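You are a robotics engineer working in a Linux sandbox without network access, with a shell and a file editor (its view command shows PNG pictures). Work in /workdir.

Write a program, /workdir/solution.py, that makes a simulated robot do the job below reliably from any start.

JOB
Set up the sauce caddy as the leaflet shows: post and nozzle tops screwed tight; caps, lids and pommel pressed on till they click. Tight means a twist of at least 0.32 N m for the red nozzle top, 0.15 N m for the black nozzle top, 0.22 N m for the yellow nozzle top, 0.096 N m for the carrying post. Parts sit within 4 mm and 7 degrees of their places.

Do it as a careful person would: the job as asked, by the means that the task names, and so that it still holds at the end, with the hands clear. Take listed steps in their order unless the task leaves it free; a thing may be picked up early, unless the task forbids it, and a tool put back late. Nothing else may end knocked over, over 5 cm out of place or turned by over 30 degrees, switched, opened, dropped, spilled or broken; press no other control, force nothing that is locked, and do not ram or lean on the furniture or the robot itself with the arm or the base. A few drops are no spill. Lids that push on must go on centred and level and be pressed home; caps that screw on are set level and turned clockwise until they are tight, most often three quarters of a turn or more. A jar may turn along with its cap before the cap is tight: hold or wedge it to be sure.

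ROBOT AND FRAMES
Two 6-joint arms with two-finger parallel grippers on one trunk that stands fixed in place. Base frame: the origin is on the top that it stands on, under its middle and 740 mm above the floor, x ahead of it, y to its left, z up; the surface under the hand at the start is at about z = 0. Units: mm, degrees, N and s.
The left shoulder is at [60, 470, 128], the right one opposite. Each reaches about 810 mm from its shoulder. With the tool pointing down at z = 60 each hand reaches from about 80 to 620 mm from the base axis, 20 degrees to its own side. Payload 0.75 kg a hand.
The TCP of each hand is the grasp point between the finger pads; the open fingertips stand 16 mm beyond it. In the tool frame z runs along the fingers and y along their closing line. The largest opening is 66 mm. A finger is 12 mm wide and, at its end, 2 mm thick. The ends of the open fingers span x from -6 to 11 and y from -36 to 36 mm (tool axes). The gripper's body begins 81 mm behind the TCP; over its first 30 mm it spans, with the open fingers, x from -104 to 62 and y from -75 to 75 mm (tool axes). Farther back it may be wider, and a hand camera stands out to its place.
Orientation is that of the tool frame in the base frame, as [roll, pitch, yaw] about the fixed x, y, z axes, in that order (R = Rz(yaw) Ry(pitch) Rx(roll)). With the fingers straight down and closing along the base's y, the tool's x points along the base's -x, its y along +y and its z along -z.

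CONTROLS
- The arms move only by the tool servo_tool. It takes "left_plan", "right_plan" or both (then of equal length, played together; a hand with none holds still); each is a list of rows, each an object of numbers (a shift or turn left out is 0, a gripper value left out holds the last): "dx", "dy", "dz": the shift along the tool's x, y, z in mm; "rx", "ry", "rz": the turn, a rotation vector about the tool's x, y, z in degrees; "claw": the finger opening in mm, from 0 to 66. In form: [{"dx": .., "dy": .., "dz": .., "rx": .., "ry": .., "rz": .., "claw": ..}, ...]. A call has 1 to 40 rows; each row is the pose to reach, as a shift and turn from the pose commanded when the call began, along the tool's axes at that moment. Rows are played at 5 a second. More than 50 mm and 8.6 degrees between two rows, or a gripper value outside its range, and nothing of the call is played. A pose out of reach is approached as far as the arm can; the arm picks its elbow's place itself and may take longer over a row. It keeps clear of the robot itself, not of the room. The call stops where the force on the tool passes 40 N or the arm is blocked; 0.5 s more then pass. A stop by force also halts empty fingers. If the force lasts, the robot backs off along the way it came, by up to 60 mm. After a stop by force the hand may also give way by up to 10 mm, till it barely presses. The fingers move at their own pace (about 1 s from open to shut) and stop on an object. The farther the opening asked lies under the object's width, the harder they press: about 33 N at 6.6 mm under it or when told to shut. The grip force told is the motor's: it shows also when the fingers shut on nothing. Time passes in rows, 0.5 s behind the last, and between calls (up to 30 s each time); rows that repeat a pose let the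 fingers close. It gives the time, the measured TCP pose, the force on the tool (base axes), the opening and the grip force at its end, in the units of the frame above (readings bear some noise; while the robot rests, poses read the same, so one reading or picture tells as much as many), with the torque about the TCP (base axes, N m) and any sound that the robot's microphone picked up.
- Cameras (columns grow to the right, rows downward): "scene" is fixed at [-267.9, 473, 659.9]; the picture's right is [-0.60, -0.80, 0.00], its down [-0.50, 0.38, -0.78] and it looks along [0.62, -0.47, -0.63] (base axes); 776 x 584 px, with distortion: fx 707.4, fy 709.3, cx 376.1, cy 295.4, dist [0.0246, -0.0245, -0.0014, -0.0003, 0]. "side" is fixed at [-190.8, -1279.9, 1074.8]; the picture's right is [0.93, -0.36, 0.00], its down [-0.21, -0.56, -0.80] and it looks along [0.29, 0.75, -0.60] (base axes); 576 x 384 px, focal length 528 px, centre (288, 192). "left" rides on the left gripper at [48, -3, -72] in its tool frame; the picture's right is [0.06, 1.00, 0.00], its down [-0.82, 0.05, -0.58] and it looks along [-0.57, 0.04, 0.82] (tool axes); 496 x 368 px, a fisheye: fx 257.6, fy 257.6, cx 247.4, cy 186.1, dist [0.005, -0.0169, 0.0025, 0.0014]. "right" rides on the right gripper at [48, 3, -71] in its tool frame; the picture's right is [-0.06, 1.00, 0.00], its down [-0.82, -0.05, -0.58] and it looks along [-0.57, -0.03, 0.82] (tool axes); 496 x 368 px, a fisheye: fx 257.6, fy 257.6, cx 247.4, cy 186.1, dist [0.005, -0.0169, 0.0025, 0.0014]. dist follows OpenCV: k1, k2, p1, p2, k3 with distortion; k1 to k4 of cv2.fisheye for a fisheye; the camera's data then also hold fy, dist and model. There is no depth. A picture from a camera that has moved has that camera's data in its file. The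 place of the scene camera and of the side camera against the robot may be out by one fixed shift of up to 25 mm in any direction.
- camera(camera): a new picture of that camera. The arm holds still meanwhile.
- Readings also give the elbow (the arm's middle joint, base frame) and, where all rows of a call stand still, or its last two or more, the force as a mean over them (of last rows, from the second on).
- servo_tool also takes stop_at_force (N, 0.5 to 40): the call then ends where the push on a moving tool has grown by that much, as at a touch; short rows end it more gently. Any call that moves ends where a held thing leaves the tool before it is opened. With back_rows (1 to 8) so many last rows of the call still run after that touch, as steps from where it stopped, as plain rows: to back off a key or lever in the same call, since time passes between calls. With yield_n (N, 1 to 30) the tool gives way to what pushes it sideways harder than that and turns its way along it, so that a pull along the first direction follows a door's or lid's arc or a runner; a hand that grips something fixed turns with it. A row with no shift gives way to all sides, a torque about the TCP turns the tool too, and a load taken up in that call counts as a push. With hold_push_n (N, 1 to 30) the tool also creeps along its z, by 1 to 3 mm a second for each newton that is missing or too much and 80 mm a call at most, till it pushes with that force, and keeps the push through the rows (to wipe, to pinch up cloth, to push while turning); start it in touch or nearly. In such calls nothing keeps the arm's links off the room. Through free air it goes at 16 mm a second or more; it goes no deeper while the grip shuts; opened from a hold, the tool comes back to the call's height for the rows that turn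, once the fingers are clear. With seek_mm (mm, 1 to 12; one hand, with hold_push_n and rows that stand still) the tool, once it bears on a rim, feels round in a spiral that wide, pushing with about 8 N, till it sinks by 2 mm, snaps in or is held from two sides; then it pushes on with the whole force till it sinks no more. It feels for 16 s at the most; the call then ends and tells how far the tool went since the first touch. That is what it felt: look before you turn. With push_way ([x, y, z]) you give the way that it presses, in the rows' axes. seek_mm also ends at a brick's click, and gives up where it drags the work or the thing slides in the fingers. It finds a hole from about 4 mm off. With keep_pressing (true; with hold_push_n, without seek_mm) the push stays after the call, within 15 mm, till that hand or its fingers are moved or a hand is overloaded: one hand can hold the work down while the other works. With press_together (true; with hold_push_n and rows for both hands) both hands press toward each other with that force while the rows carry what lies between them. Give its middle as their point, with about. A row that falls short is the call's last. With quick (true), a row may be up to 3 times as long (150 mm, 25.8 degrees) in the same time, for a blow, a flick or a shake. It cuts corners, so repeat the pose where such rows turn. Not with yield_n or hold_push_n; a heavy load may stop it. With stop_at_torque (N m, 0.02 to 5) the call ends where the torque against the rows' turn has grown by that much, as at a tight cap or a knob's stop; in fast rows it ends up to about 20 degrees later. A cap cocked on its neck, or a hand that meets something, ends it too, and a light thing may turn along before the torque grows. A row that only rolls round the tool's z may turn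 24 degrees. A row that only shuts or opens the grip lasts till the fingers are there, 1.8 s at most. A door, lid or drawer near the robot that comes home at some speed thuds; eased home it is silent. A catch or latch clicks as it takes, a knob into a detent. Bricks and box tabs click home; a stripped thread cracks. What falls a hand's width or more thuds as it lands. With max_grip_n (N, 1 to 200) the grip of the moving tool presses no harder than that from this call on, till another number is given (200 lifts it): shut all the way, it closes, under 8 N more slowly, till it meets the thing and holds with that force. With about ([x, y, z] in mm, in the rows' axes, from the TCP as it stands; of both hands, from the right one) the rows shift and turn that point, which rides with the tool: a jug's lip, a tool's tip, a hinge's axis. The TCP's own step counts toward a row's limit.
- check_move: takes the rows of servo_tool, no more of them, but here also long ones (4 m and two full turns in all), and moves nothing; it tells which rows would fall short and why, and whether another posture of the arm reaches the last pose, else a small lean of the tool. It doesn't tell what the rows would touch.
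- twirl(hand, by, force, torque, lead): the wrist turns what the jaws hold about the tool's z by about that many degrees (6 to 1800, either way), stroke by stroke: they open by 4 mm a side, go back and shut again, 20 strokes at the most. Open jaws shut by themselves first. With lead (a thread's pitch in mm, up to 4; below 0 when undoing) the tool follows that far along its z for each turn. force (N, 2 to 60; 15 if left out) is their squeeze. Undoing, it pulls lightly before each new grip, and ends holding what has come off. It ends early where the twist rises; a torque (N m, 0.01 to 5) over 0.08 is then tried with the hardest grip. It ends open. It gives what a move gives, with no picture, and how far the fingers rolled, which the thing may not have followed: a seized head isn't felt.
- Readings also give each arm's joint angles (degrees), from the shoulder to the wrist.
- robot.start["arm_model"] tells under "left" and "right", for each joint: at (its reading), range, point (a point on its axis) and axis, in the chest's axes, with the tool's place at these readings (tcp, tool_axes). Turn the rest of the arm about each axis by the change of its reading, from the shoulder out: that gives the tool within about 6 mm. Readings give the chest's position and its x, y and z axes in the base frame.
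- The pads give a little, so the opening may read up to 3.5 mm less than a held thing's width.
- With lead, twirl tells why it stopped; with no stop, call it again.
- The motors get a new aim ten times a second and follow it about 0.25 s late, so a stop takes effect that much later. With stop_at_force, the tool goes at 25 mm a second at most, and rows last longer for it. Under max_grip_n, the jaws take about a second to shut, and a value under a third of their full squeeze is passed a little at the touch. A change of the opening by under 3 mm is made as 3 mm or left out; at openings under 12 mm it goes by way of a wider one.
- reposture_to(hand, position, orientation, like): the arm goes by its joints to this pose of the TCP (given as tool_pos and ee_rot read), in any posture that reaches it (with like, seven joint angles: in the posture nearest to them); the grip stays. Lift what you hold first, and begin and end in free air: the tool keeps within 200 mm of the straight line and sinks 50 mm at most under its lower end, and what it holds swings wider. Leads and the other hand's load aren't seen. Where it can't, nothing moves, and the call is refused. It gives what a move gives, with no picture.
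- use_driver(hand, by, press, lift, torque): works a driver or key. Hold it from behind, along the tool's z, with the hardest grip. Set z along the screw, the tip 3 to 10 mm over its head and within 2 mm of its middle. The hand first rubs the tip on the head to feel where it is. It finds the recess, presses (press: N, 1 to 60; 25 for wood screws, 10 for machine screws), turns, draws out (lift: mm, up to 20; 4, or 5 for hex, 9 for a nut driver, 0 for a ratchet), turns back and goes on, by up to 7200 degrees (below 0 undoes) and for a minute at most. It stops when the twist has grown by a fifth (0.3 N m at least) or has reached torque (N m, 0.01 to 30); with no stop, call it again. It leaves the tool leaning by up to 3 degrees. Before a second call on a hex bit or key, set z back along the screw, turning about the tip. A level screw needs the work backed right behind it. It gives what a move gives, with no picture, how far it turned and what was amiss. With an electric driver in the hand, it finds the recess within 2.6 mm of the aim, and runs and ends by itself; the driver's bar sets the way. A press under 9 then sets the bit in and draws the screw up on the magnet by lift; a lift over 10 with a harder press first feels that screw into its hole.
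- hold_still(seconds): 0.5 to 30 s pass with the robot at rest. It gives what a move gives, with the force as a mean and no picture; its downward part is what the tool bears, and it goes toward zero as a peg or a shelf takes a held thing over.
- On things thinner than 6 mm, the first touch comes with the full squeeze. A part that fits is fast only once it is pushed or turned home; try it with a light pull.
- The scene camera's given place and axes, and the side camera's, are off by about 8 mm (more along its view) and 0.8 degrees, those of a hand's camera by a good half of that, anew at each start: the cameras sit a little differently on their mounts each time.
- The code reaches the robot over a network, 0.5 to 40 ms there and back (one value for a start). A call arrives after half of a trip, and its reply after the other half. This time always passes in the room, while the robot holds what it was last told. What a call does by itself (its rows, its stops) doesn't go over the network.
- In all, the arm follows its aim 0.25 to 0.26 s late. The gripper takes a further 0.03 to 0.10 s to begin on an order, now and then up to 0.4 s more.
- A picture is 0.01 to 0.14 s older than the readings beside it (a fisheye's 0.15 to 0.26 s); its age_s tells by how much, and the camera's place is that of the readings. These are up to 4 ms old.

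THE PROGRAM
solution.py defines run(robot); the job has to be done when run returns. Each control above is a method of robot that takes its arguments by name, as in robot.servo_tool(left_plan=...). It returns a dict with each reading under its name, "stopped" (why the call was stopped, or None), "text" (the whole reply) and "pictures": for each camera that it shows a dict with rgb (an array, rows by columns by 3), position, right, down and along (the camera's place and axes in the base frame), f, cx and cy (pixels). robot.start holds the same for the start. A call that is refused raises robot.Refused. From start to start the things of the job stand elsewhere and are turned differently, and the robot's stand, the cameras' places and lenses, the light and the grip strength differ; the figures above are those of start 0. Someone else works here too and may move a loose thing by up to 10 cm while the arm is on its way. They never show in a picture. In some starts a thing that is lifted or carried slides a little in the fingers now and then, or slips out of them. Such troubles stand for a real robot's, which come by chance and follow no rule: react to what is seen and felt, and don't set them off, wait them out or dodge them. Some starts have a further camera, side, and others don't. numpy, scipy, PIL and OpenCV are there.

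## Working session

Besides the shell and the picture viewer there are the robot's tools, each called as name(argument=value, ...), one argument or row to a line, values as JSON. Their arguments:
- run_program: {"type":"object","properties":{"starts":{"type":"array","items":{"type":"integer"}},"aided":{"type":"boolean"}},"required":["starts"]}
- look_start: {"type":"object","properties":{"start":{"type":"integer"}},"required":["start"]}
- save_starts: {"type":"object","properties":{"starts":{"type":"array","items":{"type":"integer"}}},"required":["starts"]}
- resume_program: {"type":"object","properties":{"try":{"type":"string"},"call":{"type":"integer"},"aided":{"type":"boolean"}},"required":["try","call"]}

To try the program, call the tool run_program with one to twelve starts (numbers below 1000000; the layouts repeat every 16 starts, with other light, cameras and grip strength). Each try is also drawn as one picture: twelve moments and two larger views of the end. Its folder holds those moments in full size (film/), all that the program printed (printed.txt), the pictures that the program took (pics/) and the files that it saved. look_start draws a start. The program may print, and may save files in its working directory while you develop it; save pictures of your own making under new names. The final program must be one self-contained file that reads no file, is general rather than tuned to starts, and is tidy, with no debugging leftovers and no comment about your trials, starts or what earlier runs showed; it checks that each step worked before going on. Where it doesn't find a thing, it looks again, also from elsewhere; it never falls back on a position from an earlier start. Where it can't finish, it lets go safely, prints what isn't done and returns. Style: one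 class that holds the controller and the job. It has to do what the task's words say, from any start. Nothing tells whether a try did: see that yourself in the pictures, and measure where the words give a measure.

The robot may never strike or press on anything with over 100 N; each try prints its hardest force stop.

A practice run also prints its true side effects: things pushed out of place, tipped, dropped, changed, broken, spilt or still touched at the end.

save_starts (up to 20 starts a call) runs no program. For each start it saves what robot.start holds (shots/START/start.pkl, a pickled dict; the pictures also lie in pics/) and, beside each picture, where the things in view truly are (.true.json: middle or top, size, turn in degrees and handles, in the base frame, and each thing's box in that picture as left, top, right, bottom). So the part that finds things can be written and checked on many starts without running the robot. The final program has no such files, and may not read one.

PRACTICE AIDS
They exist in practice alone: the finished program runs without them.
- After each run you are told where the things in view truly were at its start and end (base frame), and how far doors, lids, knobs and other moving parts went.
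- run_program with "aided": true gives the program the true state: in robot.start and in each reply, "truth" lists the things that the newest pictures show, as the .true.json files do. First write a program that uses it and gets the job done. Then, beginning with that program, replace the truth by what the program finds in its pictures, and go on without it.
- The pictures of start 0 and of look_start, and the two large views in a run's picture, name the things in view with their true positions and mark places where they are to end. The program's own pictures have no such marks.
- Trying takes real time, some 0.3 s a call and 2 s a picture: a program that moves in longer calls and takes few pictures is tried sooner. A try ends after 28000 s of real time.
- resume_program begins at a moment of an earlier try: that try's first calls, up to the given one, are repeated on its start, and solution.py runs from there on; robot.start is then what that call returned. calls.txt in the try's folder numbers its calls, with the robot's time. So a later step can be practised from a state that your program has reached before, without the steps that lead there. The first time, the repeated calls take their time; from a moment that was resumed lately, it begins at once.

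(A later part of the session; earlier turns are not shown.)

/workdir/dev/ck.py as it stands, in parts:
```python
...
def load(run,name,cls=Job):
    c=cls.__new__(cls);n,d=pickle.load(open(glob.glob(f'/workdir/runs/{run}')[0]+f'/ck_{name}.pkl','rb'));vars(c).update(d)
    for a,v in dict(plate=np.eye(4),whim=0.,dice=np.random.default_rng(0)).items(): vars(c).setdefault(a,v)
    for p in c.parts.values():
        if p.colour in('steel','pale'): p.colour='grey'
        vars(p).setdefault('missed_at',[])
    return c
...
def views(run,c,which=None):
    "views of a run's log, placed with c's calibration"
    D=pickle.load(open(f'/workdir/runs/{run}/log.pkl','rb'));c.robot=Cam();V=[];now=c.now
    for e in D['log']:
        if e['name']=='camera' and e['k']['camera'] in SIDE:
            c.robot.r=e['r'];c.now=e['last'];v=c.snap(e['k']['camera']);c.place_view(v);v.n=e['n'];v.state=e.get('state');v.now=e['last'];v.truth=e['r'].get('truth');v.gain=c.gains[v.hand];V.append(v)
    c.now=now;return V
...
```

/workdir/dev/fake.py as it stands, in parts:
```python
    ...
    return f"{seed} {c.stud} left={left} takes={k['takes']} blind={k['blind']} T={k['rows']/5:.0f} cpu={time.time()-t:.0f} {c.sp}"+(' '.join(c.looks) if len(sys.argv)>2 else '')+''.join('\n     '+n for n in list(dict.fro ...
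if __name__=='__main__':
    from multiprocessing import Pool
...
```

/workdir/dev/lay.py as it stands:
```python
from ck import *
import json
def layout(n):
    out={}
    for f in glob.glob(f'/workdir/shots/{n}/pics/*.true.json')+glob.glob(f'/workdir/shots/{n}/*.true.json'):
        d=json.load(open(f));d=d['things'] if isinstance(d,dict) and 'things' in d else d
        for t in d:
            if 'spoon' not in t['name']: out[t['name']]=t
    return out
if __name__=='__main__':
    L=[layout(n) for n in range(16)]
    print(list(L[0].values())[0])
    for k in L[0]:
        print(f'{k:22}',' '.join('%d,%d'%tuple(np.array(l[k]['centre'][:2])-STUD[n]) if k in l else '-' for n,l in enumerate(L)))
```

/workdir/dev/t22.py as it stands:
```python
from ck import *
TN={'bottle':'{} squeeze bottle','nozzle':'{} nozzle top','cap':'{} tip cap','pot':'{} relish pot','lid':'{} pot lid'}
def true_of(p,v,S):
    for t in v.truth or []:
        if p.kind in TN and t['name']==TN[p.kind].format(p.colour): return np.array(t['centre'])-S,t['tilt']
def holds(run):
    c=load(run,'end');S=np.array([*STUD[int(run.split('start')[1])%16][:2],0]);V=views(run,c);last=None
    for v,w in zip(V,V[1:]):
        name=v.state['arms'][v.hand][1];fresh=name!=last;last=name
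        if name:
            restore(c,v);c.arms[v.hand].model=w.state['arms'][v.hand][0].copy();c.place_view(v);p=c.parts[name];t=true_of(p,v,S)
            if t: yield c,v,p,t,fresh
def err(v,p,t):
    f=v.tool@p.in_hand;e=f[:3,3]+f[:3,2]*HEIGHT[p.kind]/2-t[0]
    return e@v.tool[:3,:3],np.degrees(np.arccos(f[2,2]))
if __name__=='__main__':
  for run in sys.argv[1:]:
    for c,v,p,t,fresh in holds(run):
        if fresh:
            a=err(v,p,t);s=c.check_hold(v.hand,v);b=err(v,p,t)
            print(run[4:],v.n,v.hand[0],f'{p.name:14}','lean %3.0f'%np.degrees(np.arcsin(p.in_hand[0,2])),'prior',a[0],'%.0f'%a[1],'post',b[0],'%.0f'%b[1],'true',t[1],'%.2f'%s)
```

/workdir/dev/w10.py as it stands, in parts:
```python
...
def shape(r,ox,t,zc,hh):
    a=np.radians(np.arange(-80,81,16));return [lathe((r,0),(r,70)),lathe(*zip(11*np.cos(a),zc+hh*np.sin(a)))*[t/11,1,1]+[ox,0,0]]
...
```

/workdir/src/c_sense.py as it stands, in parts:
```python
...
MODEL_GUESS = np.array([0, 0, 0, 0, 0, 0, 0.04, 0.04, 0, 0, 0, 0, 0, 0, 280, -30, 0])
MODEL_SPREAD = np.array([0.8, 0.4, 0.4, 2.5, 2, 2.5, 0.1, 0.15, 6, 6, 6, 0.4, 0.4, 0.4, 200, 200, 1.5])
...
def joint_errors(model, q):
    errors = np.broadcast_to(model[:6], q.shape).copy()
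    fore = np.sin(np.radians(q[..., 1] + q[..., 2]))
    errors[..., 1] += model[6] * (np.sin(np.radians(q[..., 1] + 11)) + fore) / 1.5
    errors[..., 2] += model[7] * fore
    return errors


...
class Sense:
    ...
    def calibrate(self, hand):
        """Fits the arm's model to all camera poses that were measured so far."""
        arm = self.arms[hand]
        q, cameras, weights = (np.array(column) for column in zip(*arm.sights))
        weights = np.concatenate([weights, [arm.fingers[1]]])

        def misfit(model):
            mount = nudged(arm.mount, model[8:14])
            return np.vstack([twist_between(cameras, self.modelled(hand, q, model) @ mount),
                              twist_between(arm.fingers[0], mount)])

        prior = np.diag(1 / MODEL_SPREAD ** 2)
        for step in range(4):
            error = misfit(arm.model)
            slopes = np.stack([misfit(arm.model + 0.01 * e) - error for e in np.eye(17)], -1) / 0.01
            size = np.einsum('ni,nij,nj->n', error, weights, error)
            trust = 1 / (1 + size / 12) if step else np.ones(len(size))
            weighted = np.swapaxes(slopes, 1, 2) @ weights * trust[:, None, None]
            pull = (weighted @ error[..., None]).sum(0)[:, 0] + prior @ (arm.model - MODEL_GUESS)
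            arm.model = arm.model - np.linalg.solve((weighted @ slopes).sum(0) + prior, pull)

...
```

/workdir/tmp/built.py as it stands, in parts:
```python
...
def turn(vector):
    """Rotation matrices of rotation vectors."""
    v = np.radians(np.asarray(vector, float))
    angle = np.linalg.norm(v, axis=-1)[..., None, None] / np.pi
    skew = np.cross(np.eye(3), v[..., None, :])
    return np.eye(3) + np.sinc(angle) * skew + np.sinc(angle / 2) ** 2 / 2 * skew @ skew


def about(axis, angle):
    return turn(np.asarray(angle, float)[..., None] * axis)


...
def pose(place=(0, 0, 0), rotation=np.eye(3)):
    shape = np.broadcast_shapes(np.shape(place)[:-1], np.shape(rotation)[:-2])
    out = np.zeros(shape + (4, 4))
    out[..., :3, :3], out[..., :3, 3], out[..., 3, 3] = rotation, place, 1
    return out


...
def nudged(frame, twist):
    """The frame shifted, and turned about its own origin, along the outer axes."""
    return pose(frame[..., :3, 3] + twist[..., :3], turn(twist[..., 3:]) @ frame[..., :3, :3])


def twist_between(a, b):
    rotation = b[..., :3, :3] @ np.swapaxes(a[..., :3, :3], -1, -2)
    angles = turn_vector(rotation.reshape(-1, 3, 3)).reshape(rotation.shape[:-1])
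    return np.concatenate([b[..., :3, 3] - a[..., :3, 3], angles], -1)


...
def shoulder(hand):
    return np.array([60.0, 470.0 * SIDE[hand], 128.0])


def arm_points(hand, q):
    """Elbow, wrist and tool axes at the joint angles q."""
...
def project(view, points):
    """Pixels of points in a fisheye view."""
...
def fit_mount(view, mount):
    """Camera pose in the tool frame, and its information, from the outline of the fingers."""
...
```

View /workdir/tmp/a.png

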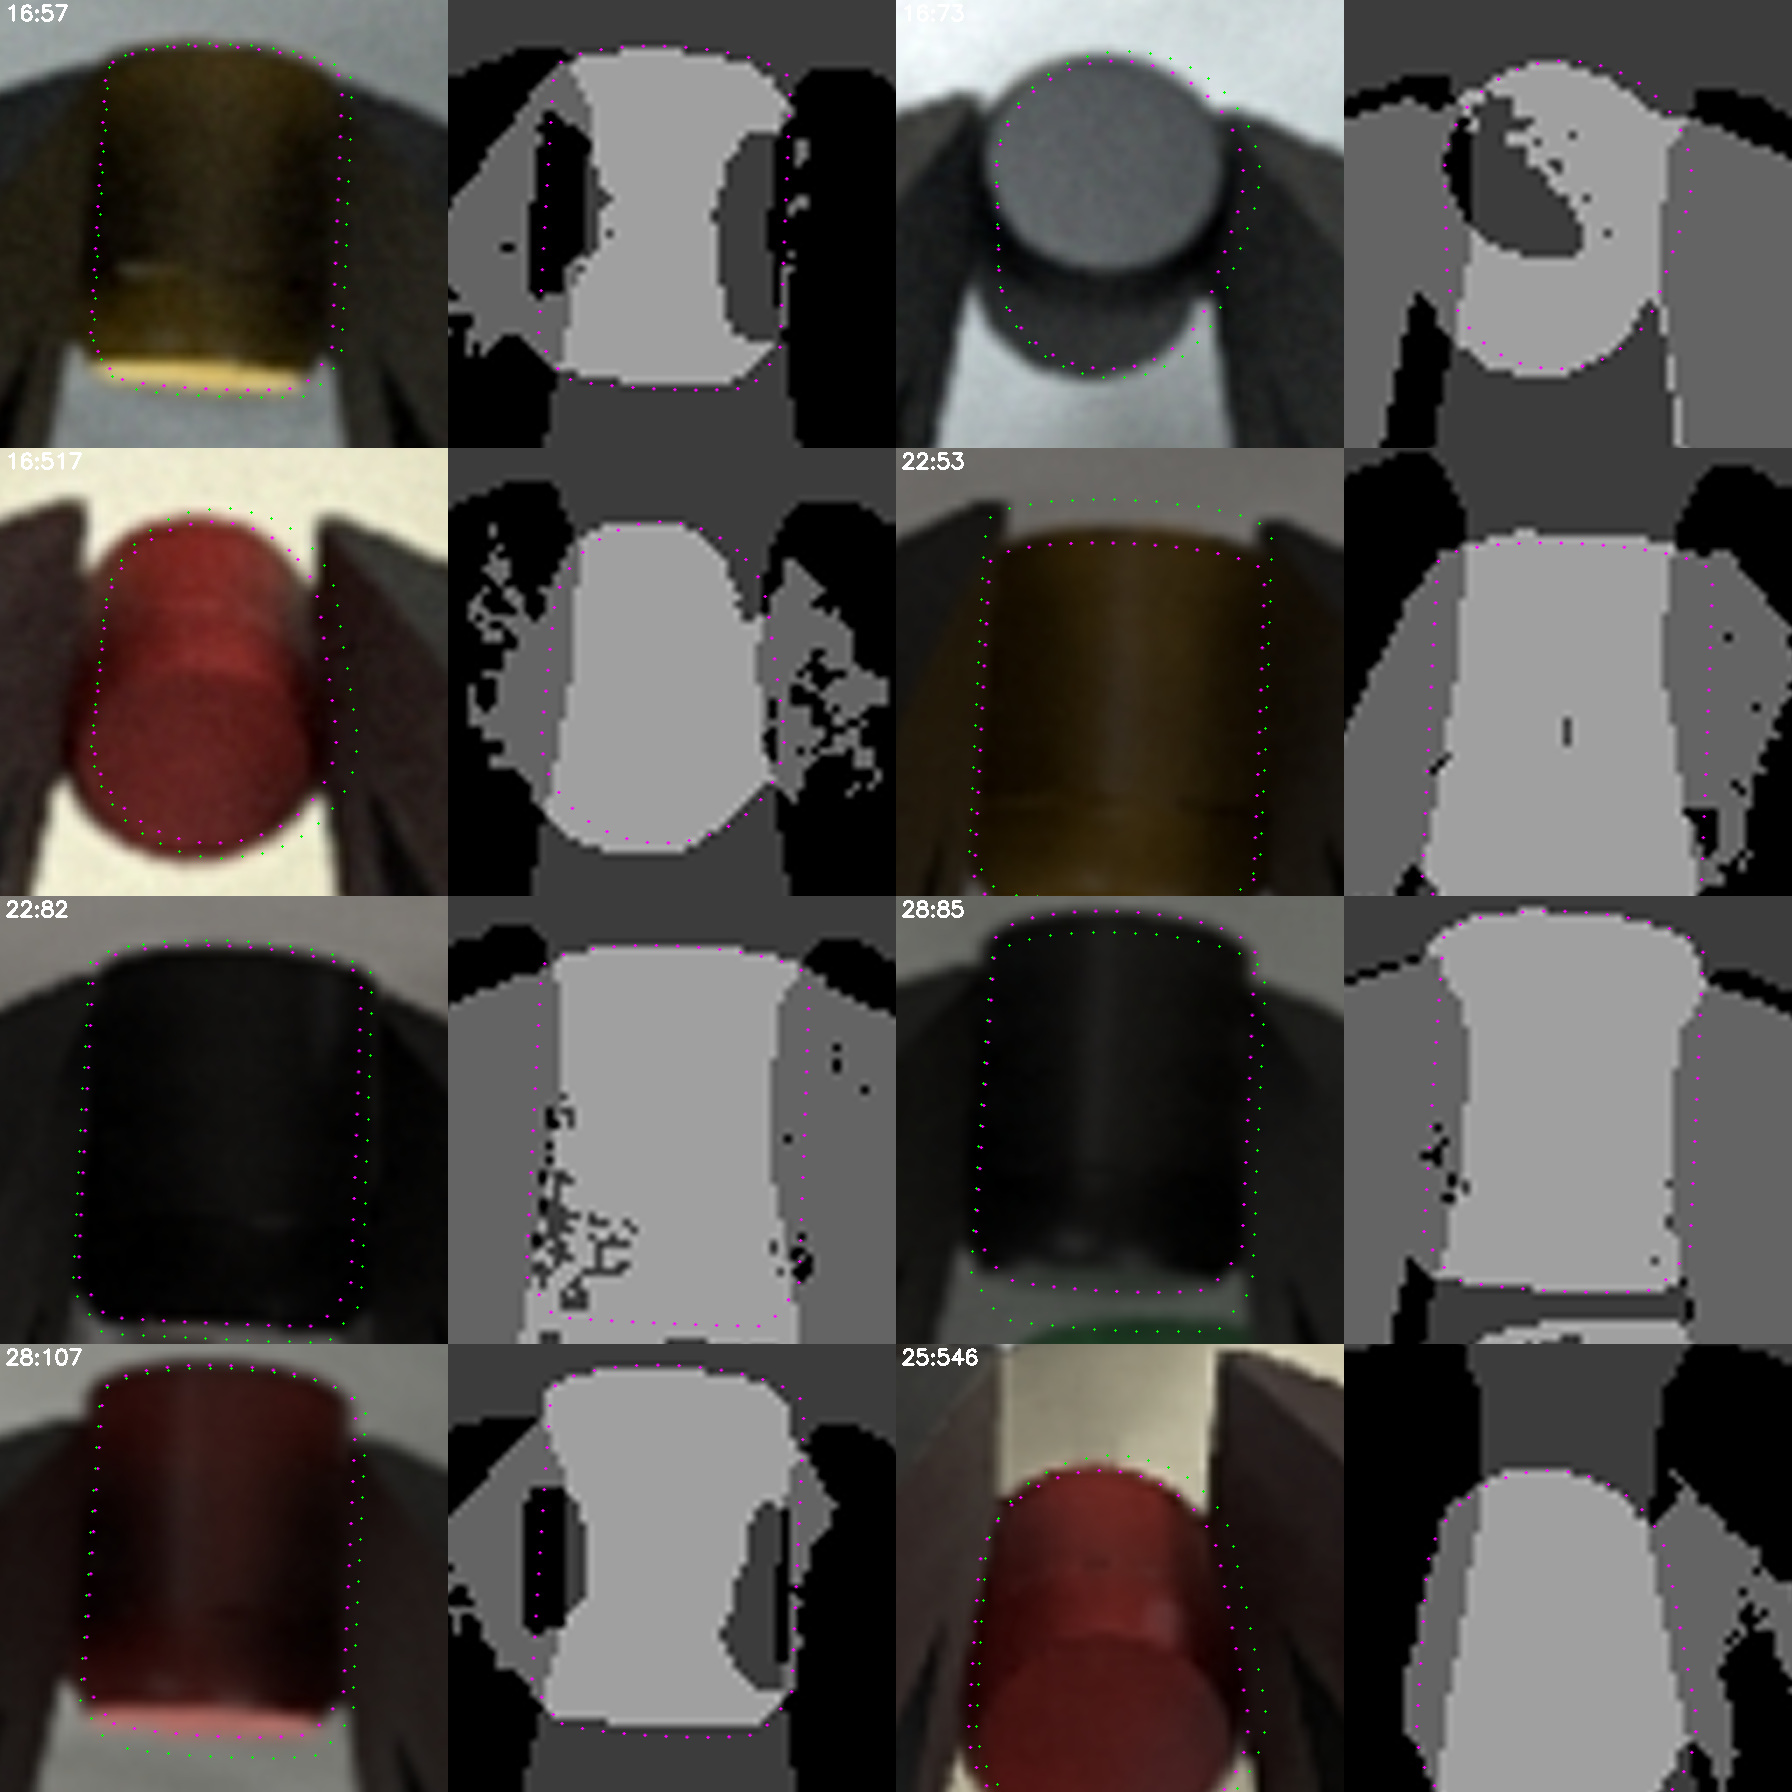

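```bash
cd /workdir/dev; cat > t45.py <<'EOF'
from ck import *
np.set_printoptions(precision=2)
for run in sys.argv[1:]:
    c=load(run,'end');V=views(run,c)
    for h in SIDE:
        a=c.arms[h];W=[v for v in V if v.hand==h]
        print(run,h,'first fit',twist_between(a.mount,a.fingers[0]),'sd',np.sqrt(np.diag(np.linalg.inv(a.fingers[1]+np.diag([1e-2]*3+[6]*3)))),'\n      final model',a.model[8:14],'n',len(a.sights))
        for lo,hi in((60,70),(30,50),(10,30)):
            U=[v for v in W if lo<v.gap<hi and not v.state['arms'][h][1]][:12]
            if not U: continue
            F=[fit_mount(v,nudged(a.mount,a.model[8:14]))[0] for v in U]
            P=np.array([project(SimpleNamespace(**{**vars(U[0]),'camera':f}),PAD[None])[0] for f in F])-project(SimpleNamespace(**{**vars(U[0]),'camera':nudged(a.mount,a.model[8:14])}),PAD[None])[0]
            print('      gap',lo,len(U),'pad pixel shift',np.median(P,0),P.std(0))
EOF
python t45.py 038_start16 038_start22 038_start25 038_start28
```

```text
038_start16 left first fit [-0.68  1.25 -6.48 -0.27 -0.23 -0.22] sd [0.27 0.36 0.32 0.16 0.19 0.17] 
      final model [-0.62  0.15 -6.74 -0.15 -0.22 -0.06] n 100
      gap 60 12 pad pixel shift [-3.57 -0.11] [0.04 0.05]
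      gap 30 12 pad pixel shift [-3.66  0.01] [0.05 0.11]
038_start16 right first fit [-4.22  0.04  1.47 -0.17  0.13 -0.29] sd [0.25 0.33 0.3  0.15 0.18 0.17] 
      final model [-3.88 -0.49  1.08 -0.21  0.24 -0.17] n 96
      gap 60 12 pad pixel shift [-1.68 -0.58] [0.14 0.13]
      gap 30 12 pad pixel shift [-1.72 -0.62] [0.29 0.23]
      gap 10 6 pad pixel shift [-1.79 -0.76] [3.01 3.35]
038_start22 left first fit [-0.46 -3.75  6.69 -0.46  0.39 -0.08] sd [0.25 0.34 0.32 0.16 0.18 0.17] 
      final model [-1.76 -2.95  5.82 -0.26  0.43  0.05] n 46
      gap 60 12 pad pixel shift [1.12 4.42] [0.06 0.03]
      gap 30 12 pad pixel shift [1.01 4.46] [0.03 0.07]
      gap 10 2 pad pixel shift [1.   4.35] [0.02 0.  ]
038_start22 right first fit [ 0.27  2.83  1.92  0.18 -0.32  0.1 ] sd [0.26 0.35 0.33 0.16 0.18 0.18] 
      final model [ 0.02  2.49  1.89  0.1  -0.51  0.07] n 66
      gap 60 12 pad pixel shift [-0.48  1.5 ] [0.06 0.04]
      gap 30 12 pad pixel shift [-0.48  1.58] [0.04 0.05]
      gap 10 2 pad pixel shift [-0.49  1.52] [0.03 0.01]
038_start25 left first fit [-6.74 -1.37 -0.38 -0.59 -0.56  0.87] sd [0.25 0.32 0.3  0.15 0.17 0.17] 
      final model [-6.14 -2.21 -0.01 -0.5  -0.65  0.64] n 70
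      gap 60 12 pad pixel shift [-2.21 -1.78] [0.06 0.05]
      gap 30 12 pad pixel shift [-2.27 -1.87] [0.03 0.06]
      gap 10 2 pad pixel shift [-2.24 -1.9 ] [0.01 0.03]
038_start25 right first fit [-1.51 -3.96 -2.58  0.43 -0.41  0.39] sd [0.27 0.36 0.32 0.16 0.18 0.18] 
      final model [-0.52 -4.19 -2.69  0.37 -0.46  0.21] n 63
      gap 60 12 pad pixel shift [-0.13 -2.02] [0.04 0.06]
      gap 30 12 pad pixel shift [-0.12 -2.03] [1.26 0.93]
      gap 10 2 pad pixel shift [-0.14 -2.09] [0.01 0.  ]
038_start28 left first fit [-6.19  3.88  2.64  0.1   0.03 -0.25] sd [0.25 0.32 0.3  0.15 0.17 0.17] 
      final model [-5.53  3.56  2.48  0.24  0.07 -0.09] n 55
      gap 60 12 pad pixel shift [-1.8  -1.69] [0.09 0.08]
      gap 30 12 pad pixel shift [-1.86 -1.61] [0.04 0.16]
      gap 10 2 pad pixel shift [-1.75 -1.87] [0. 0.]
038_start28 right first fit [-0.14  0.5   0.63 -0.07  0.19  0.08] sd [0.26 0.36 0.34 0.16 0.18 0.18] 
      final model [ 0.72 -0.27  0.24 -0.33  0.09  0.01] n 61
      gap 60 12 pad pixel shift [-1.01 -0.83] [0.07 0.06]
      gap 30 12 pad pixel shift [-1.01 -0.89] [0.04 0.09]
```

```bash
cd /workdir/dev; cat > t46.py <<'EOF'
from ck import *
import c_sense as CS
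np.set_printoptions(precision=2)
GR=dict(tool=(3,2.),scale=(6,.01),links=(4,1.5),tilt=(10,.3),harm=(12,.5),harm2=(12,.3),sag=(3,.2),quad=(2,.2))
def fk(h,q,m,x):
    s=-SIDE[h];z=lambda k:x.get(k,np.zeros(GR[k][0]))
    r=np.radians(q)
    e=joint_errors(m,q)+z('scale')*(q-[50,0,80,0,90,0])+z('harm')[:6]*np.sin(r)+z('harm')[6:]*np.cos(r)+z('harm2')[:6]*np.sin(2*r)+z('harm2')[6:]*np.cos(2*r)
    _,_,ax=arm_points(h,q);fo=about(EZ,s*q[:,0])@about(EY,q[:,1]+q[:,2])
    g=np.cross(ax[:,:,2],-EZ)
    a4=fo[:,:,2];a5=(fo@about(EZ,s*q[:,3]))[:,:,1]
    e[:,3]+=z('sag')[0]*(g*a4).sum(1)*s;e[:,4]+=z('sag')[1]*(g*a5).sum(1);e[:,5]+=z('sag')[2]*ax[:,2,1]*s
    q=q+e;t=z('tilt');L=z('links')
    R0=turn([t[0],t[1],0])@about(EZ,s*q[:,0])@turn([t[2],0,0])
    up=R0@about(EY,q[:,1]);fore=up@turn([t[3],0,t[4]])@about(EY,q[:,2])
    el=shoulder(h)+up@[59.55,L[3],300+L[0]];wr=el+(300+L[1])*fore[...,2]
    tool=fore@turn([t[5],0,0])@about(EZ,s*q[:,3])@turn([t[6],0,0])@about(EY,q[:,4])@turn([t[7],0,0])@about(EZ,s*q[:,5])@turn([t[8],t[9],0])
    return pose(-m[14:])@pose(wr+(200+L[2])*tool[...,2],tool)@pose(z('tool'))
def fit(h,a,groups,fw,sel=None):
    q,cams,W=(np.array(c) for c in zip(*a.sights))
    W=np.concatenate([W,[fw]]);n=17+sum(GR[g][0] for g in groups)
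    sp=np.concatenate([MODEL_SPREAD]+[np.full(*GR[g]) for g in groups]);g0=np.concatenate([MODEL_GUESS,np.zeros(n-17)]);p=g0.copy();p[:17]=a.model
    use=np.ones(len(W)) if sel is None else np.append(sel,1)
    def mis(p):
        x={};k=17
        for g in groups: x[g]=p[k:k+GR[g][0]];k+=GR[g][0]
        mo=nudged(a.mount,p[8:14])
        return np.vstack([twist_between(cams,fk(h,q,p[:17],x)@mo),twist_between(a.fingers[0],mo)])
    for it in range(5):
        e=mis(p);J=np.stack([(mis(p+1e-3*sp[i]*np.eye(n)[i])-e)/(1e-3*sp[i]) for i in range(n)],-1)
        sz=np.einsum('ni,nij,nj->n',e,W,e);tr=use/(1+sz/12);tr[-1]=1
        JW=np.swapaxes(J,1,2)@W*tr[:,None,None];P=np.diag(1/sp**2)
        p=p-np.linalg.solve((JW@J).sum(0)+P,(JW@e[...,None]).sum(0)[:,0]+P@(p-g0))
    e=mis(p);sz=np.einsum('ni,nij,nj->n',e,W,e)
    return p,12*np.log(1+sz[:-1]/12),np.sum((p-g0)**2/sp**2)
if __name__=='__main__':
    sets=[[],['tool'],['scale'],['links'],['tilt'],['harm'],['harm2'],['sag'],['tool','tilt'],['tool','harm'],['tool','scale','links','tilt','harm','harm2','sag']]
    print(sets)
    for run in sys.argv[1:]:
        c=load(run,'end')
        for h in SIDE:
            a=c.arms[h];fw=a.fingers[1]*100
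            print(run[4:],h[0],len(a.sights),'free %.1f'%fit(h,a,[],a.fingers[1])[1].mean(),'|',' '.join('%.1f'%fit(h,a,g,fw)[1].mean() for g in sets),'tool',fit(h,a,['tool'],fw)[0][17:])
EOF
export OMP_NUM_THREADS=1 OPENBLAS_NUM_THREADS=1; python t46.py 038_start16 038_start22 038_start25 038_start28 037_start3 037_start7 037_start15 037_start0
```

```text
[[], ['tool'], ['scale'], ['links'], ['tilt'], ['harm'], ['harm2'], ['sag'], ['tool', 'tilt'], ['tool', 'harm'], ['tool', 'scale', 'links', 'tilt', 'harm', 'harm2', 'sag']]
start16 l 100 free 2.4 | 4.8 2.5 4.7 4.6 2.6 4.6 4.6 4.7 2.3 2.3 2.0 tool [ 0.07 -1.61 -0.29]
start16 r 96 free 4.2 | 5.0 4.3 4.8 4.8 4.2 4.7 4.6 4.9 3.9 4.0 3.4 tool [ 0.61 -0.55 -0.43]
start22 l 46 free 4.8 | 6.8 5.0 5.9 6.3 4.4 5.7 5.7 6.4 3.0 4.4 2.2 tool [-1.32  0.18 -0.98]
start22 r 66 free 4.1 | 4.9 4.5 4.8 4.6 3.3 4.8 4.7 4.9 3.3 4.3 3.1 tool [-0.64 -0.14 -0.29]
start25 l 70 free 6.5 | 7.8 6.6 7.7 6.9 5.3 7.3 7.2 7.7 4.9 6.1 3.9 tool [ 0.5  -0.92  0.49]
start25 r 63 free 2.5 | 4.1 2.5 4.0 4.0 3.1 3.9 3.8 4.1 2.4 2.4 2.2 tool [ 0.99  0.05 -0.24]
start28 l 55 free 4.1 | 5.7 4.3 5.4 5.4 3.9 5.3 5.3 5.5 3.4 3.7 2.9 tool [ 0.78 -0.86 -0.21]
start28 r 61 free 4.1 | 6.0 4.9 5.8 5.5 4.0 5.5 5.4 6.0 3.1 4.5 2.8 tool [ 0.79 -0.04 -0.81]
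start3 l 64 free 4.4 | 6.8 4.7 6.4 6.5 5.0 6.2 6.2 6.7 3.9 4.3 3.5 tool [1.2  0.27 0.42]
start3 r 86 free 5.8 | 7.5 6.0 7.1 7.2 3.9 6.8 6.8 7.2 3.5 5.7 3.2 tool [0.73 0.82 0.89]
start7 l 62 free 3.1 | 5.4 4.0 5.4 5.4 3.3 5.1 5.1 5.4 3.0 3.8 2.6 tool [-0.92  0.06 -0.35]
start7 r 52 free 4.8 | 6.9 5.9 6.7 6.9 4.5 6.4 6.4 6.9 4.0 5.6 3.8 tool [-0.88 -0.17 -0.73]
start15 l 73 free 4.3 | 6.2 4.8 5.9 5.9 4.6 5.7 5.7 6.1 4.1 4.5 3.8 tool [-0.85  0.27 -0.72]
start15 r 54 free 3.6 | 3.9 3.8 3.8 3.8 3.6 3.7 3.7 3.9 3.3 3.6 3.1 tool [ 0.04 -0.08 -0.19]
start0 l 133 free 3.4 | 4.4 3.7 4.3 4.4 3.3 4.2 4.2 4.4 3.2 3.5 2.9 tool [-0.93 -0.05  0.07]
start0 r 74 free 4.8 | 5.2 5.2 5.2 5.2 4.8 5.1 5.1 5.2 4.5 5.1 4.2 tool [-0.35 -0.19 -0.1 ]
```

```bash
cd /workdir/dev; cat > t47.py <<'EOF'
from ck import *
np.set_printoptions(precision=2)
AX=[EZ,EY,EY,EZ,EY,EZ]
def chain(h,q,m):
    s=-SIDE[h];fl=m[...,17:].reshape(m.shape[:-1]+(7,6))
    fore=np.sin(np.radians(q[...,1]+q[...,2]))
    e=q+m[...,:6];e[...,1]+=m[...,6]*(np.sin(np.radians(q[...,1]+11))+fore)/1.5;e[...,2]+=m[...,7]*fore
    L=[shoulder(h),[0,0,0],[59.55,0,300],[0,0,300],[0,0,0],[0,0,0]];F=pose(-m[...,14:17])
    for k in range(6): F=F@pose(L[k]+fl[...,k,:3],turn(fl[...,k,3:]))@pose(rotation=about(AX[k],e[...,k]*(s if k in(0,3,5) else 1)))
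    return F@pose(200*EZ+fl[...,6,:3],turn(fl[...,6,3:]))
def fit(h,a,fs,n,p=None,fw=100,its=3):
    q,cams,W=(np.array(c) for c in zip(*a.sights))
    W=np.concatenate([W,[a.fingers[1]*fw]]);sp=np.concatenate([MODEL_SPREAD,np.ravel(fs)+1e-4]);g0=np.concatenate([MODEL_GUESS,np.zeros(42)])
    if p is None: p=g0.copy();p[:17]=a.model
    def mis(P):
        mo=nudged(a.mount,P[:,8:14])[:,None]
        return np.concatenate([twist_between(cams,chain(h,q,P[:,None])@mo),twist_between(a.fingers[0],mo)],1)
    for it in range(its):
        E=mis(p+1e-3*np.vstack([np.zeros(59),np.eye(59)]));e=E[0];J=np.moveaxis(E[1:]-e,0,-1)/1e-3
        sz=np.einsum('ni,nij,nj->n',e,W,e);tr=(np.arange(len(W))<n)/(1+sz/12);tr[-1]=1
        JW=np.swapaxes(J,1,2)@W*tr[:,None,None];P=np.diag(1/sp**2)
        p=p-np.linalg.solve((JW@J).sum(0)+P,(JW@e[...,None]).sum(0)[:,0]+P@(p-g0))
    e=mis(p[None])[0];sz=np.einsum('ni,nij,nj->n',e,W,e)
    return p,12*np.log(1+sz[:-1]/12)
def F(sh,ti,last=None,lt=None,base=None):
    f=np.tile([sh]*3+[ti]*3,(7,1)).astype(float)
    if last is not None: f[6,:3]=last
    if lt is not None: f[6,3:]=lt
    if base is not None: f[0,3:]=base
    return f
sets={'now':(F(0,0),1),'pin':(F(0,0),100),'tool':(F(0,0,1.5),100),'tool+lt':(F(0,0,1.5,.3),100),'t+base':(F(0,0,1.5,0,.3),100),'.5/.1':(F(.5,.1),100),'.5/.25':(F(.5,.25),100),'0/.25':(F(0,.25,1),100),'1/.15':(F(1,.15),100),'1/0':(F(1,0),100),'.3/.15':(F(.3,.15),100)}
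if __name__=='__main__':
    print(list(sets));T=[]
    for run in sys.argv[1:]:
        c=load(run,'end')
        for h in SIDE:
            a=c.arms[h];row=[]
            for fs,fw in sets.values():
                p=None;S=[]
                for n in range(6,len(a.sights),8):
                    p,s=fit(h,a,fs,n,p,fw,2);S+=list(s[n:n+8])
                row.append(np.mean(S))
            T.append(row);print(run[4:],h[0],np.array(row),flush=True)
    print(np.mean(T,0))
EOF
export OMP_NUM_THREADS=1 OPENBLAS_NUM_THREADS=1; (python t47.py 038_start16 038_start22 038_start25 038_start28 > ../tmp/o1 & python t47.py 037_start3 037_start7 037_start15 037_start0 > ../tmp/o2; wait); cat ../tmp/o1 ../tmp/o2
```

```text
['now', 'pin', 'tool', 'tool+lt', 't+base', '.5/.1', '.5/.25', '0/.25', '1/.15', '1/0', '.3/.15']
start16 l [3.13 6.84 3.07 2.93 3.05 2.98 3.15 3.03 2.93 3.08 3.31]
start16 r [4.95 6.01 4.98 4.92 4.83 4.83 5.   4.93 4.93 4.94 4.91]
start22 l [6.98 8.3  6.5  6.39 5.36 5.   5.14 5.   4.98 6.72 5.36]
start22 r [5.32 6.49 6.34 5.39 5.14 4.63 4.87 4.81 4.79 6.08 4.55]
start25 l [8.75 9.69 8.72 8.56 7.27 6.55 6.77 6.81 6.9  8.12 6.55]
start25 r [3.32 4.88 3.04 2.92 3.05 3.06 3.24 3.24 3.18 3.12 3.23]
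start28 l [5.86 7.66 5.94 5.71 5.42 5.34 5.58 5.57 5.23 5.78 5.7 ]
start28 r [5.34 7.78 6.77 5.07 5.45 4.5  4.67 4.52 4.78 6.75 4.54]
[5.46 7.21 5.67 5.24 4.95 4.61 4.8  4.74 4.71 5.57 4.77]
['now', 'pin', 'tool', 'tool+lt', 't+base', '.5/.1', '.5/.25', '0/.25', '1/.15', '1/0', '.3/.15']
start3 l [5.93 8.91 5.82 5.13 5.56 5.03 5.23 5.1  4.95 5.68 5.44]
start3 r [7.62 9.9  7.93 7.48 4.87 5.18 4.71 4.59 5.04 7.99 4.97]
start7 l [4.18 7.78 5.44 3.99 5.71 4.08 4.62 4.83 4.3  5.97 4.44]
start7 r [6.65 9.77 8.1  6.31 7.18 5.6  5.57 5.51 5.62 7.67 5.62]
start15 l [5.31 8.19 6.13 5.18 6.2  5.41 6.72 6.67 5.98 6.31 5.91]
start15 r [4.23 4.32 4.74 4.73 5.03 4.58 4.7  4.51 5.54 5.74 4.29]
start0 l [4.21 6.11 5.2  4.47 5.04 4.   4.01 4.12 4.17 5.23 3.96]
start0 r [5.47 6.7  6.41 5.51 6.44 5.6  5.69 5.67 6.01 6.85 5.49]
[5.45 7.71 6.22 5.35 5.76 4.94 5.15 5.13 5.2  6.43 5.01]
```

```bash
cd /workdir; cp -r src tmp/src_038; cat dev/ed.py; grep -n "model\[" src/*.py dev/{fake,ck,harness,t32,t22,t33,t26}.py | cut -c1-150; grep -n "mount\b" src/*.py dev/fake.py | cut -c1-150; sed -n 1,125p dev/fake.py
```

```text
def sub(p,a,b):
    s=open(p).read();assert s.count(a)>=1,(p,a);open(p,'w').write(s.replace(a,b))
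def between(p,a,b,new):
    s=open(p).read();i=s.index(a);j=s.index(b,i) if b else len(s);open(p,'w').write(s[:i]+new+s[j:])
G,V,S,M,H,J=['/workdir/src/'+f for f in('a_geo.py','b_vision.py','c_sense.py','d_move.py','e_job.py','f_steps.py')]
src/c_sense.py:16:    errors = np.broadcast_to(model[:6], q.shape).copy()
src/c_sense.py:18:    errors[..., 1] += model[6] * (np.sin(np.radians(q[..., 1] + 11)) + fore) / 1.5
src/c_sense.py:19:    errors[..., 2] += model[7] * fore
src/c_sense.py:102:        return pose(-model[14:]) @ forward(hand, q + joint_errors(model, q))
src/c_sense.py:111:        q = backward(hand, pose(arm.model[14:]) @ frames)
src/c_sense.py:121:            mount = nudged(arm.mount, model[8:14])
src/c_sense.py:150:            arm.model[8:14] = twist_between(arm.mount, mount)
src/c_sense.py:152:        view.camera = nudged(arm.mount, arm.model[8:14])
src/c_sense.py:163:        view.camera = view.tool @ nudged(arm.mount, arm.model[8:14])
src/c_sense.py:223:            origin = self.arms[view.hand].model[14:]
src/d_move.py:60:        origin = self.arms[hand].model[14:]
src/d_move.py:75:        origin = arm.model[14:]
src/d_move.py:179:        arm = pads - back + self.arms[hand].model[14:] - shoulder(hand)
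src/d_move.py:186:        return pose(np.array([235, 300 * SIDE[hand], 290]) - self.arms[hand].model[14:], DOWN)
src/e_job.py:87:                     & (spots[:, 0] + self.arms[hand].model[14] > -110)]
src/e_job.py:96:            start = np.array([230, 200 * side, 330]) - self.arms[hand].model[14:]
src/e_job.py:280:        origin = self.arms['left'].model[14:]
src/e_job.py:313:        side = np.sign(middle(part)[1] + self.arms['left'].model[15])
src/f_steps.py:49:        view = SimpleNamespace(**{**vars(arm.view), 'camera': nudged(arm.mount, arm.model[8:14])})
src/f_steps.py:231:        inward = unit((shoulder(hand) - self.arms[hand].model[14:] - ring) * [1, 1, 0])
dev/fake.py:20:            a.model[:6]=rng.normal(0,[.4,.2,.2,1.5,1.2,1.5]);a.model[14:]=[*stud+rng.normal(0,3,2),0]
dev/fake.py:47:            s.put(h,s.joints_for(h,pose(np.array([230,200*side,330])-s.arms[h].model[14:],DOWN)))
dev/fake.py:56:            q=np.array(path);T=forward(h,q[-1])[:3,3]-s.arms[h].model[14:]
src/b_vision.py:203:def fit_mount(view, mount):
src/b_vision.py:205:    view = SimpleNamespace(**{**vars(view), 'camera': mount})
src/b_vision.py:210:    shifts = np.mgrid[-20:20.1:1.5, -20:20.1:1.5, -15:15.1:3].reshape(3, -1).T @ mount[:3, :3].T
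src/b_vision.py:213:    view.camera = pose(shifts[np.clip(fall, -10, 25).sum(1).argmax()]) @ mount
src/b_vision.py:218:        pull = -pull + prior @ twist_between(view.camera, mount)
src/c_sense.py:4:# An arm's model: joint offsets, sag at shoulder and elbow, camera mount, origin of the caddy.
src/c_sense.py:47:        self.arms = {hand: SimpleNamespace(model=MODEL_GUESS.copy(), mount=None, fingers=None,
src/c_sense.py:121:            mount = nudged(arm.mount, model[8:14])
src/c_sense.py:122:            return np.vstack([twist_between(cameras, self.modelled(hand, q, model) @ mount),
src/c_sense.py:123:                              twist_between(arm.fingers[0], mount)])
src/c_sense.py:145:        if arm.mount is None:
src/c_sense.py:146:            arm.mount = inverse(self.reading(hand)) @ camera
src/c_sense.py:148:            mount, weight = fit_mount(view, arm.mount)
src/c_sense.py:149:            arm.fingers = mount, softened(weight, MOUNT_NOISE)
src/c_sense.py:150:            arm.model[8:14] = twist_between(arm.mount, mount)
src/c_sense.py:151:        view.q = backward(hand, camera @ inverse(arm.mount))
src/c_sense.py:152:        view.camera = nudged(arm.mount, arm.model[8:14])
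src/c_sense.py:163:        view.camera = view.tool @ nudged(arm.mount, arm.model[8:14])
src/e_job.py:61:            seen_at = self.arms[hand].mount[:3, 3] + distance * about(EY, -off)[..., 2]
src/f_steps.py:49:        view = SimpleNamespace(**{**vars(arm.view), 'camera': nudged(arm.mount, arm.model[8:14])})
src/f_steps.py:280:    def mount(self, part):
src/f_steps.py:369:            self.persist(self.mount, part, 6)
dev/fake.py:22:            a.mount=pose([48,-3*SIDE[h],-72],Rotation.from_matrix(np.array([[0,1,0],[-.82,0,-.58],[-.58,0,.82]]).T).as_matrix())
dev/fake.py:75:    def look(s,h): s.count['looks']+=1;return SimpleNamespace(hand=h,tool=s.tool(h),camera=s.tool(h)@s.arms[h].mount)
"offline planner test: perfect arms and eyes"
from ck import *
from lay import layout
from t22 import TN
import traceback,collections
NOM={'black bottle':(130,350),'red bottle':(40,350),'yellow bottle':(-50,350),'red nozzle':(130,273),'yellow nozzle':(40,273),'black nozzle':(-50,273),
 'green pot':(130,-220),'blue pot':(40,-220),'orange pot':(-50,-220),'green lid':(-50,-320),'orange lid':(40,-320),'blue lid':(130,-320),'pommel':(150,-125),
 'red cap':(-50,196),'yellow cap':(40,196),'black cap':(130,196)}
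def reading(T): return list(T[:3,3]),list(Rotation.from_matrix(T[:3,:3]).as_euler('xyz',degrees=True))
class R:
    class Refused(Exception): pass
class Fake(Job):
    def __init__(s,seed):
        r=R();r.start={'clock':0,'stopped':None};rng=np.random.default_rng(seed)
        for h,p in(('left',(296,194,286)),('right',(332,-119,252))):
            r.start[h+'_tool_pos'],r.start[h+'_ee_rot']=reading(pose(p,DOWN));r.start[h+'_finger_gap']=66.
        Job.__init__(s,r);s.looks=[];s.sp=[];s.notes=[];s.seed=seed;s.count=collections.Counter();s.true={}
        stud=np.array(STUD[seed] if seed<16 else (rng.choice([227,277,327]),rng.choice([-105,-55,-5,45])),float);s.stud=stud
        for h,a in s.arms.items():
            a.model[:6]=rng.normal(0,[.4,.2,.2,1.5,1.2,1.5]);a.model[14:]=[*stud+rng.normal(0,3,2),0]
            a.view=SimpleNamespace(rgb=np.zeros((368,496,3),np.uint8),focus=np.array([257.6,257.6]),centre=np.array([247.4,186.1]),lens=np.array([0.0014,0.0025,-0.0169,0.005,1]))
            a.mount=pose([48,-3*SIDE[h],-72],Rotation.from_matrix(np.array([[0,1,0],[-.82,0,-.58],[-.58,0,.82]]).T).as_matrix())
        L=layout(seed) if seed<16 else {}
        for n,xy in NOM.items():
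            p=s.parts[n];k=p.kind in TN and TN[p.kind].format(p.colour);ax=EZ
            if p.kind=='cap': ax=about(EZ,rng.uniform(0,360))[:,0] if rng.random()<.85 else EZ*rng.choice([-1,1])
            if k in L: xy=np.array(L[k]['centre'][:2])-stud
            else:
                for t in range(300):
                    far={'cap':270,'nozzle':210,'bottle':170,'pot':45,'lid':200,'pommel':0}[p.kind]*(p.kind=='cap' or rng.random()<.7)*(seed>=16 or t>0 or 0)
                    if t>20: far=max(far,80)
                    q=np.array([*xy,0])+far*np.sqrt(rng.random())*about(EZ,rng.uniform(0,360))[:,0];b=q[:2]+stud;r=max(RADIUS[p.kind],10)
                    fl=floor_at(q+(r+2)*CIRCLE)
                    if np.ptp(fl) or fl[0]>10 or q[0]>(185 if abs(q[1])<260 else 205) or abs(b[1])>490 or b[0]<-36 or (far and q[1]*np.sign(xy[1])<30): continue
                    if min(np.hypot(b[0]-x,b[1]-y)-R_ for x,y,R_,_ in FEET)<r+7 or min(np.hypot(b[0]-60,abs(b[1])-470),999)>520: continue
                    if all(level_distance(middle(o),q)>RADIUS[o.kind]+r+12 for o in s.standing_about()): break
                xy=q[:2]
            p.frame=resting(p.kind,np.array([*xy,0.]),ax)
    def travel(s,h,goal,claw=None,rest=1):
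        try: return Job.travel(s,h,goal,claw,rest)
        except Trouble:
            q=np.array([s.joints(h),s.joints_for(h,goal)]);g=max(s.gap(h),claw or 0)
            pickle.dump((s,h,goal,claw),open(f'/workdir/tmp/noway{s.seed}_{len(s.notes)}.pkl','wb'));s.note('NOWAY',[f.name for f in traceback.extract_stack() if hasattr(Job,f.name)][-4:-1],h,q.round(),joint_room(q).round(),s.clearance(h,np.nan_to_num(q),g,s.load(h)).round(1),g,s.gap(h));raise
    def note(s,*a): s.notes.append(' '.join(map(str,a)))
    def survey(s):
        for h,side in SIDE.items():
            s.put(h,s.joints_for(h,pose(np.array([230,200*side,330])-s.arms[h].model[14:],DOWN)))
        for h in SIDE: s.overview(h);s.park(h)
    def put(s,h,q): s.now[h+'_tool_pos'],s.now[h+'_ee_rot']=reading(forward(h,q))
    def anchor(s,h): s.arms[h].adrift=False
    def follow(s,h,path,rest=0,free=True,strain=0.,claw=None,**o):
        s.count['rows']+=len(path)+rest+2.5
        if claw is not None: s.now[h+'_finger_gap']=claw
        by=[f.name for f in traceback.extract_stack()]
        if 'travel' not in by:
            q=np.array(path);T=forward(h,q[-1])[:3,3]-s.arms[h].model[14:]
            near=[p for p in s.standing_about() if level_distance(middle(p),T)<(50 if p.kind=='post' and 'take' in by else 27)]
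            if 'tighten_wedged' in by: near=[p for p in s.standing_about() if p.colour==s.cur.colour]
            c=s.clearance(h,q,s.gap(h),None,near).min()
            if c<0: s.note('slide hits',round(c),s.cur.name,[b for b in by if hasattr(Job,b)][-4:-1])
        s.put(h,path[-1]);return True
    def slide(s,h,goal,*a,**k):
        r=Job.slide(s,h,goal,*a,**k);m=np.linalg.norm(s.miss(h,goal))
        if m>1: s.note('slide short',round(m),s.cur.name,[f.name for f in traceback.extract_stack() if hasattr(Job,f.name)][-4:-1])
        return r
    def claw(s,h,opening,**o):
        s.count['rows']+=7
        if opening==0:
            p=s.cur if s.moving is None else s.moving;opening=(HEIGHT if abs(s.tool(h)[:3,1]@p.frame[:3,2])>.7 else GRIP_WIDTH)[p.kind]-1
        s.now[h+'_finger_gap']=opening;return opening
    def roll(s,h,by,step=20,rest=0,**o):
        s.count['rows']+=abs(by)/step+rest+2.5;q=s.joints(h);q[5]-=SIDE[h]*by;s.put(h,q);return not o
    def twist(s,h): return 1.
    def press(s,h,t): s.clicked=True
    def look(s,h): s.count['looks']+=1;return SimpleNamespace(hand=h,tool=s.tool(h),camera=s.tool(h)@s.arms[h].mount)
    def refit(s,p,v,radius=12):
        e=unit(v.camera[:3,3]-middle(p))
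        if p.kind=='cap' and abs(e@p.frame[:3,2])>.55: p.sure=True
        return True
    def check_hold(s,h,v): pass
    def sight(s,p,v): return .8
    def bears(s,h): return False
    def find(s,p): s.count['find']+=1
    moving=None
    def take(s,p,w):
        s.moving=p;s.count['takes']+=1
        if p.stand is not None: s.sp.append(f'{w.hand[0]}{w.cost:.0f}/{heading(-(p.frame@w.grip)[:3,0]):.0f}')
        if p.kind=='cap' and not p.sure and abs(p.frame[2,2])<.7: s.count['blind']+=1
        try: return Job.take(s,p,w)
        finally: s.moving=None
    def lookout(s,h,p,over):
        T=Job.lookout(s,h,p,over);s.looks.append(f'{p.kind[:3]}{(T-over)[:3,3].round().astype(int)}');return T
    def persist(s,step,p,n):
        s.cur=p
        def f(p):
            try: step(p)
            except Trouble as t: s.note('TROUBLE',step.__name__,p.name,t,middle(p).round() if p.frame is not None else '');raise
        return Job.persist(s,f,p,n)
def trial(seed):
    import io,contextlib
    t=time.time();c=Fake(seed)
    with contextlib.redirect_stdout(io.StringIO()):
        try: left=c.work() or c.finish()
        except Exception as e: left=traceback.format_exc()[-400:]
    k=c.count
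    return f"{seed} {c.stud} left={left} takes={k['takes']} blind={k['blind']} T={k['rows']/5:.0f} cpu={time.time()-t:.0f} {c.sp}"+(' '.join(c.looks) if len(sys.argv)>2 else '')+''.join('\n     '+n for n in list(dict.fromkeys(c.notes))[:6])
if __name__=='__main__':
    from multiprocessing import Pool
    with Pool(2) as P:
        for r in P.imap(trial,eval(sys.argv[1])): print(r,flush=True)
```

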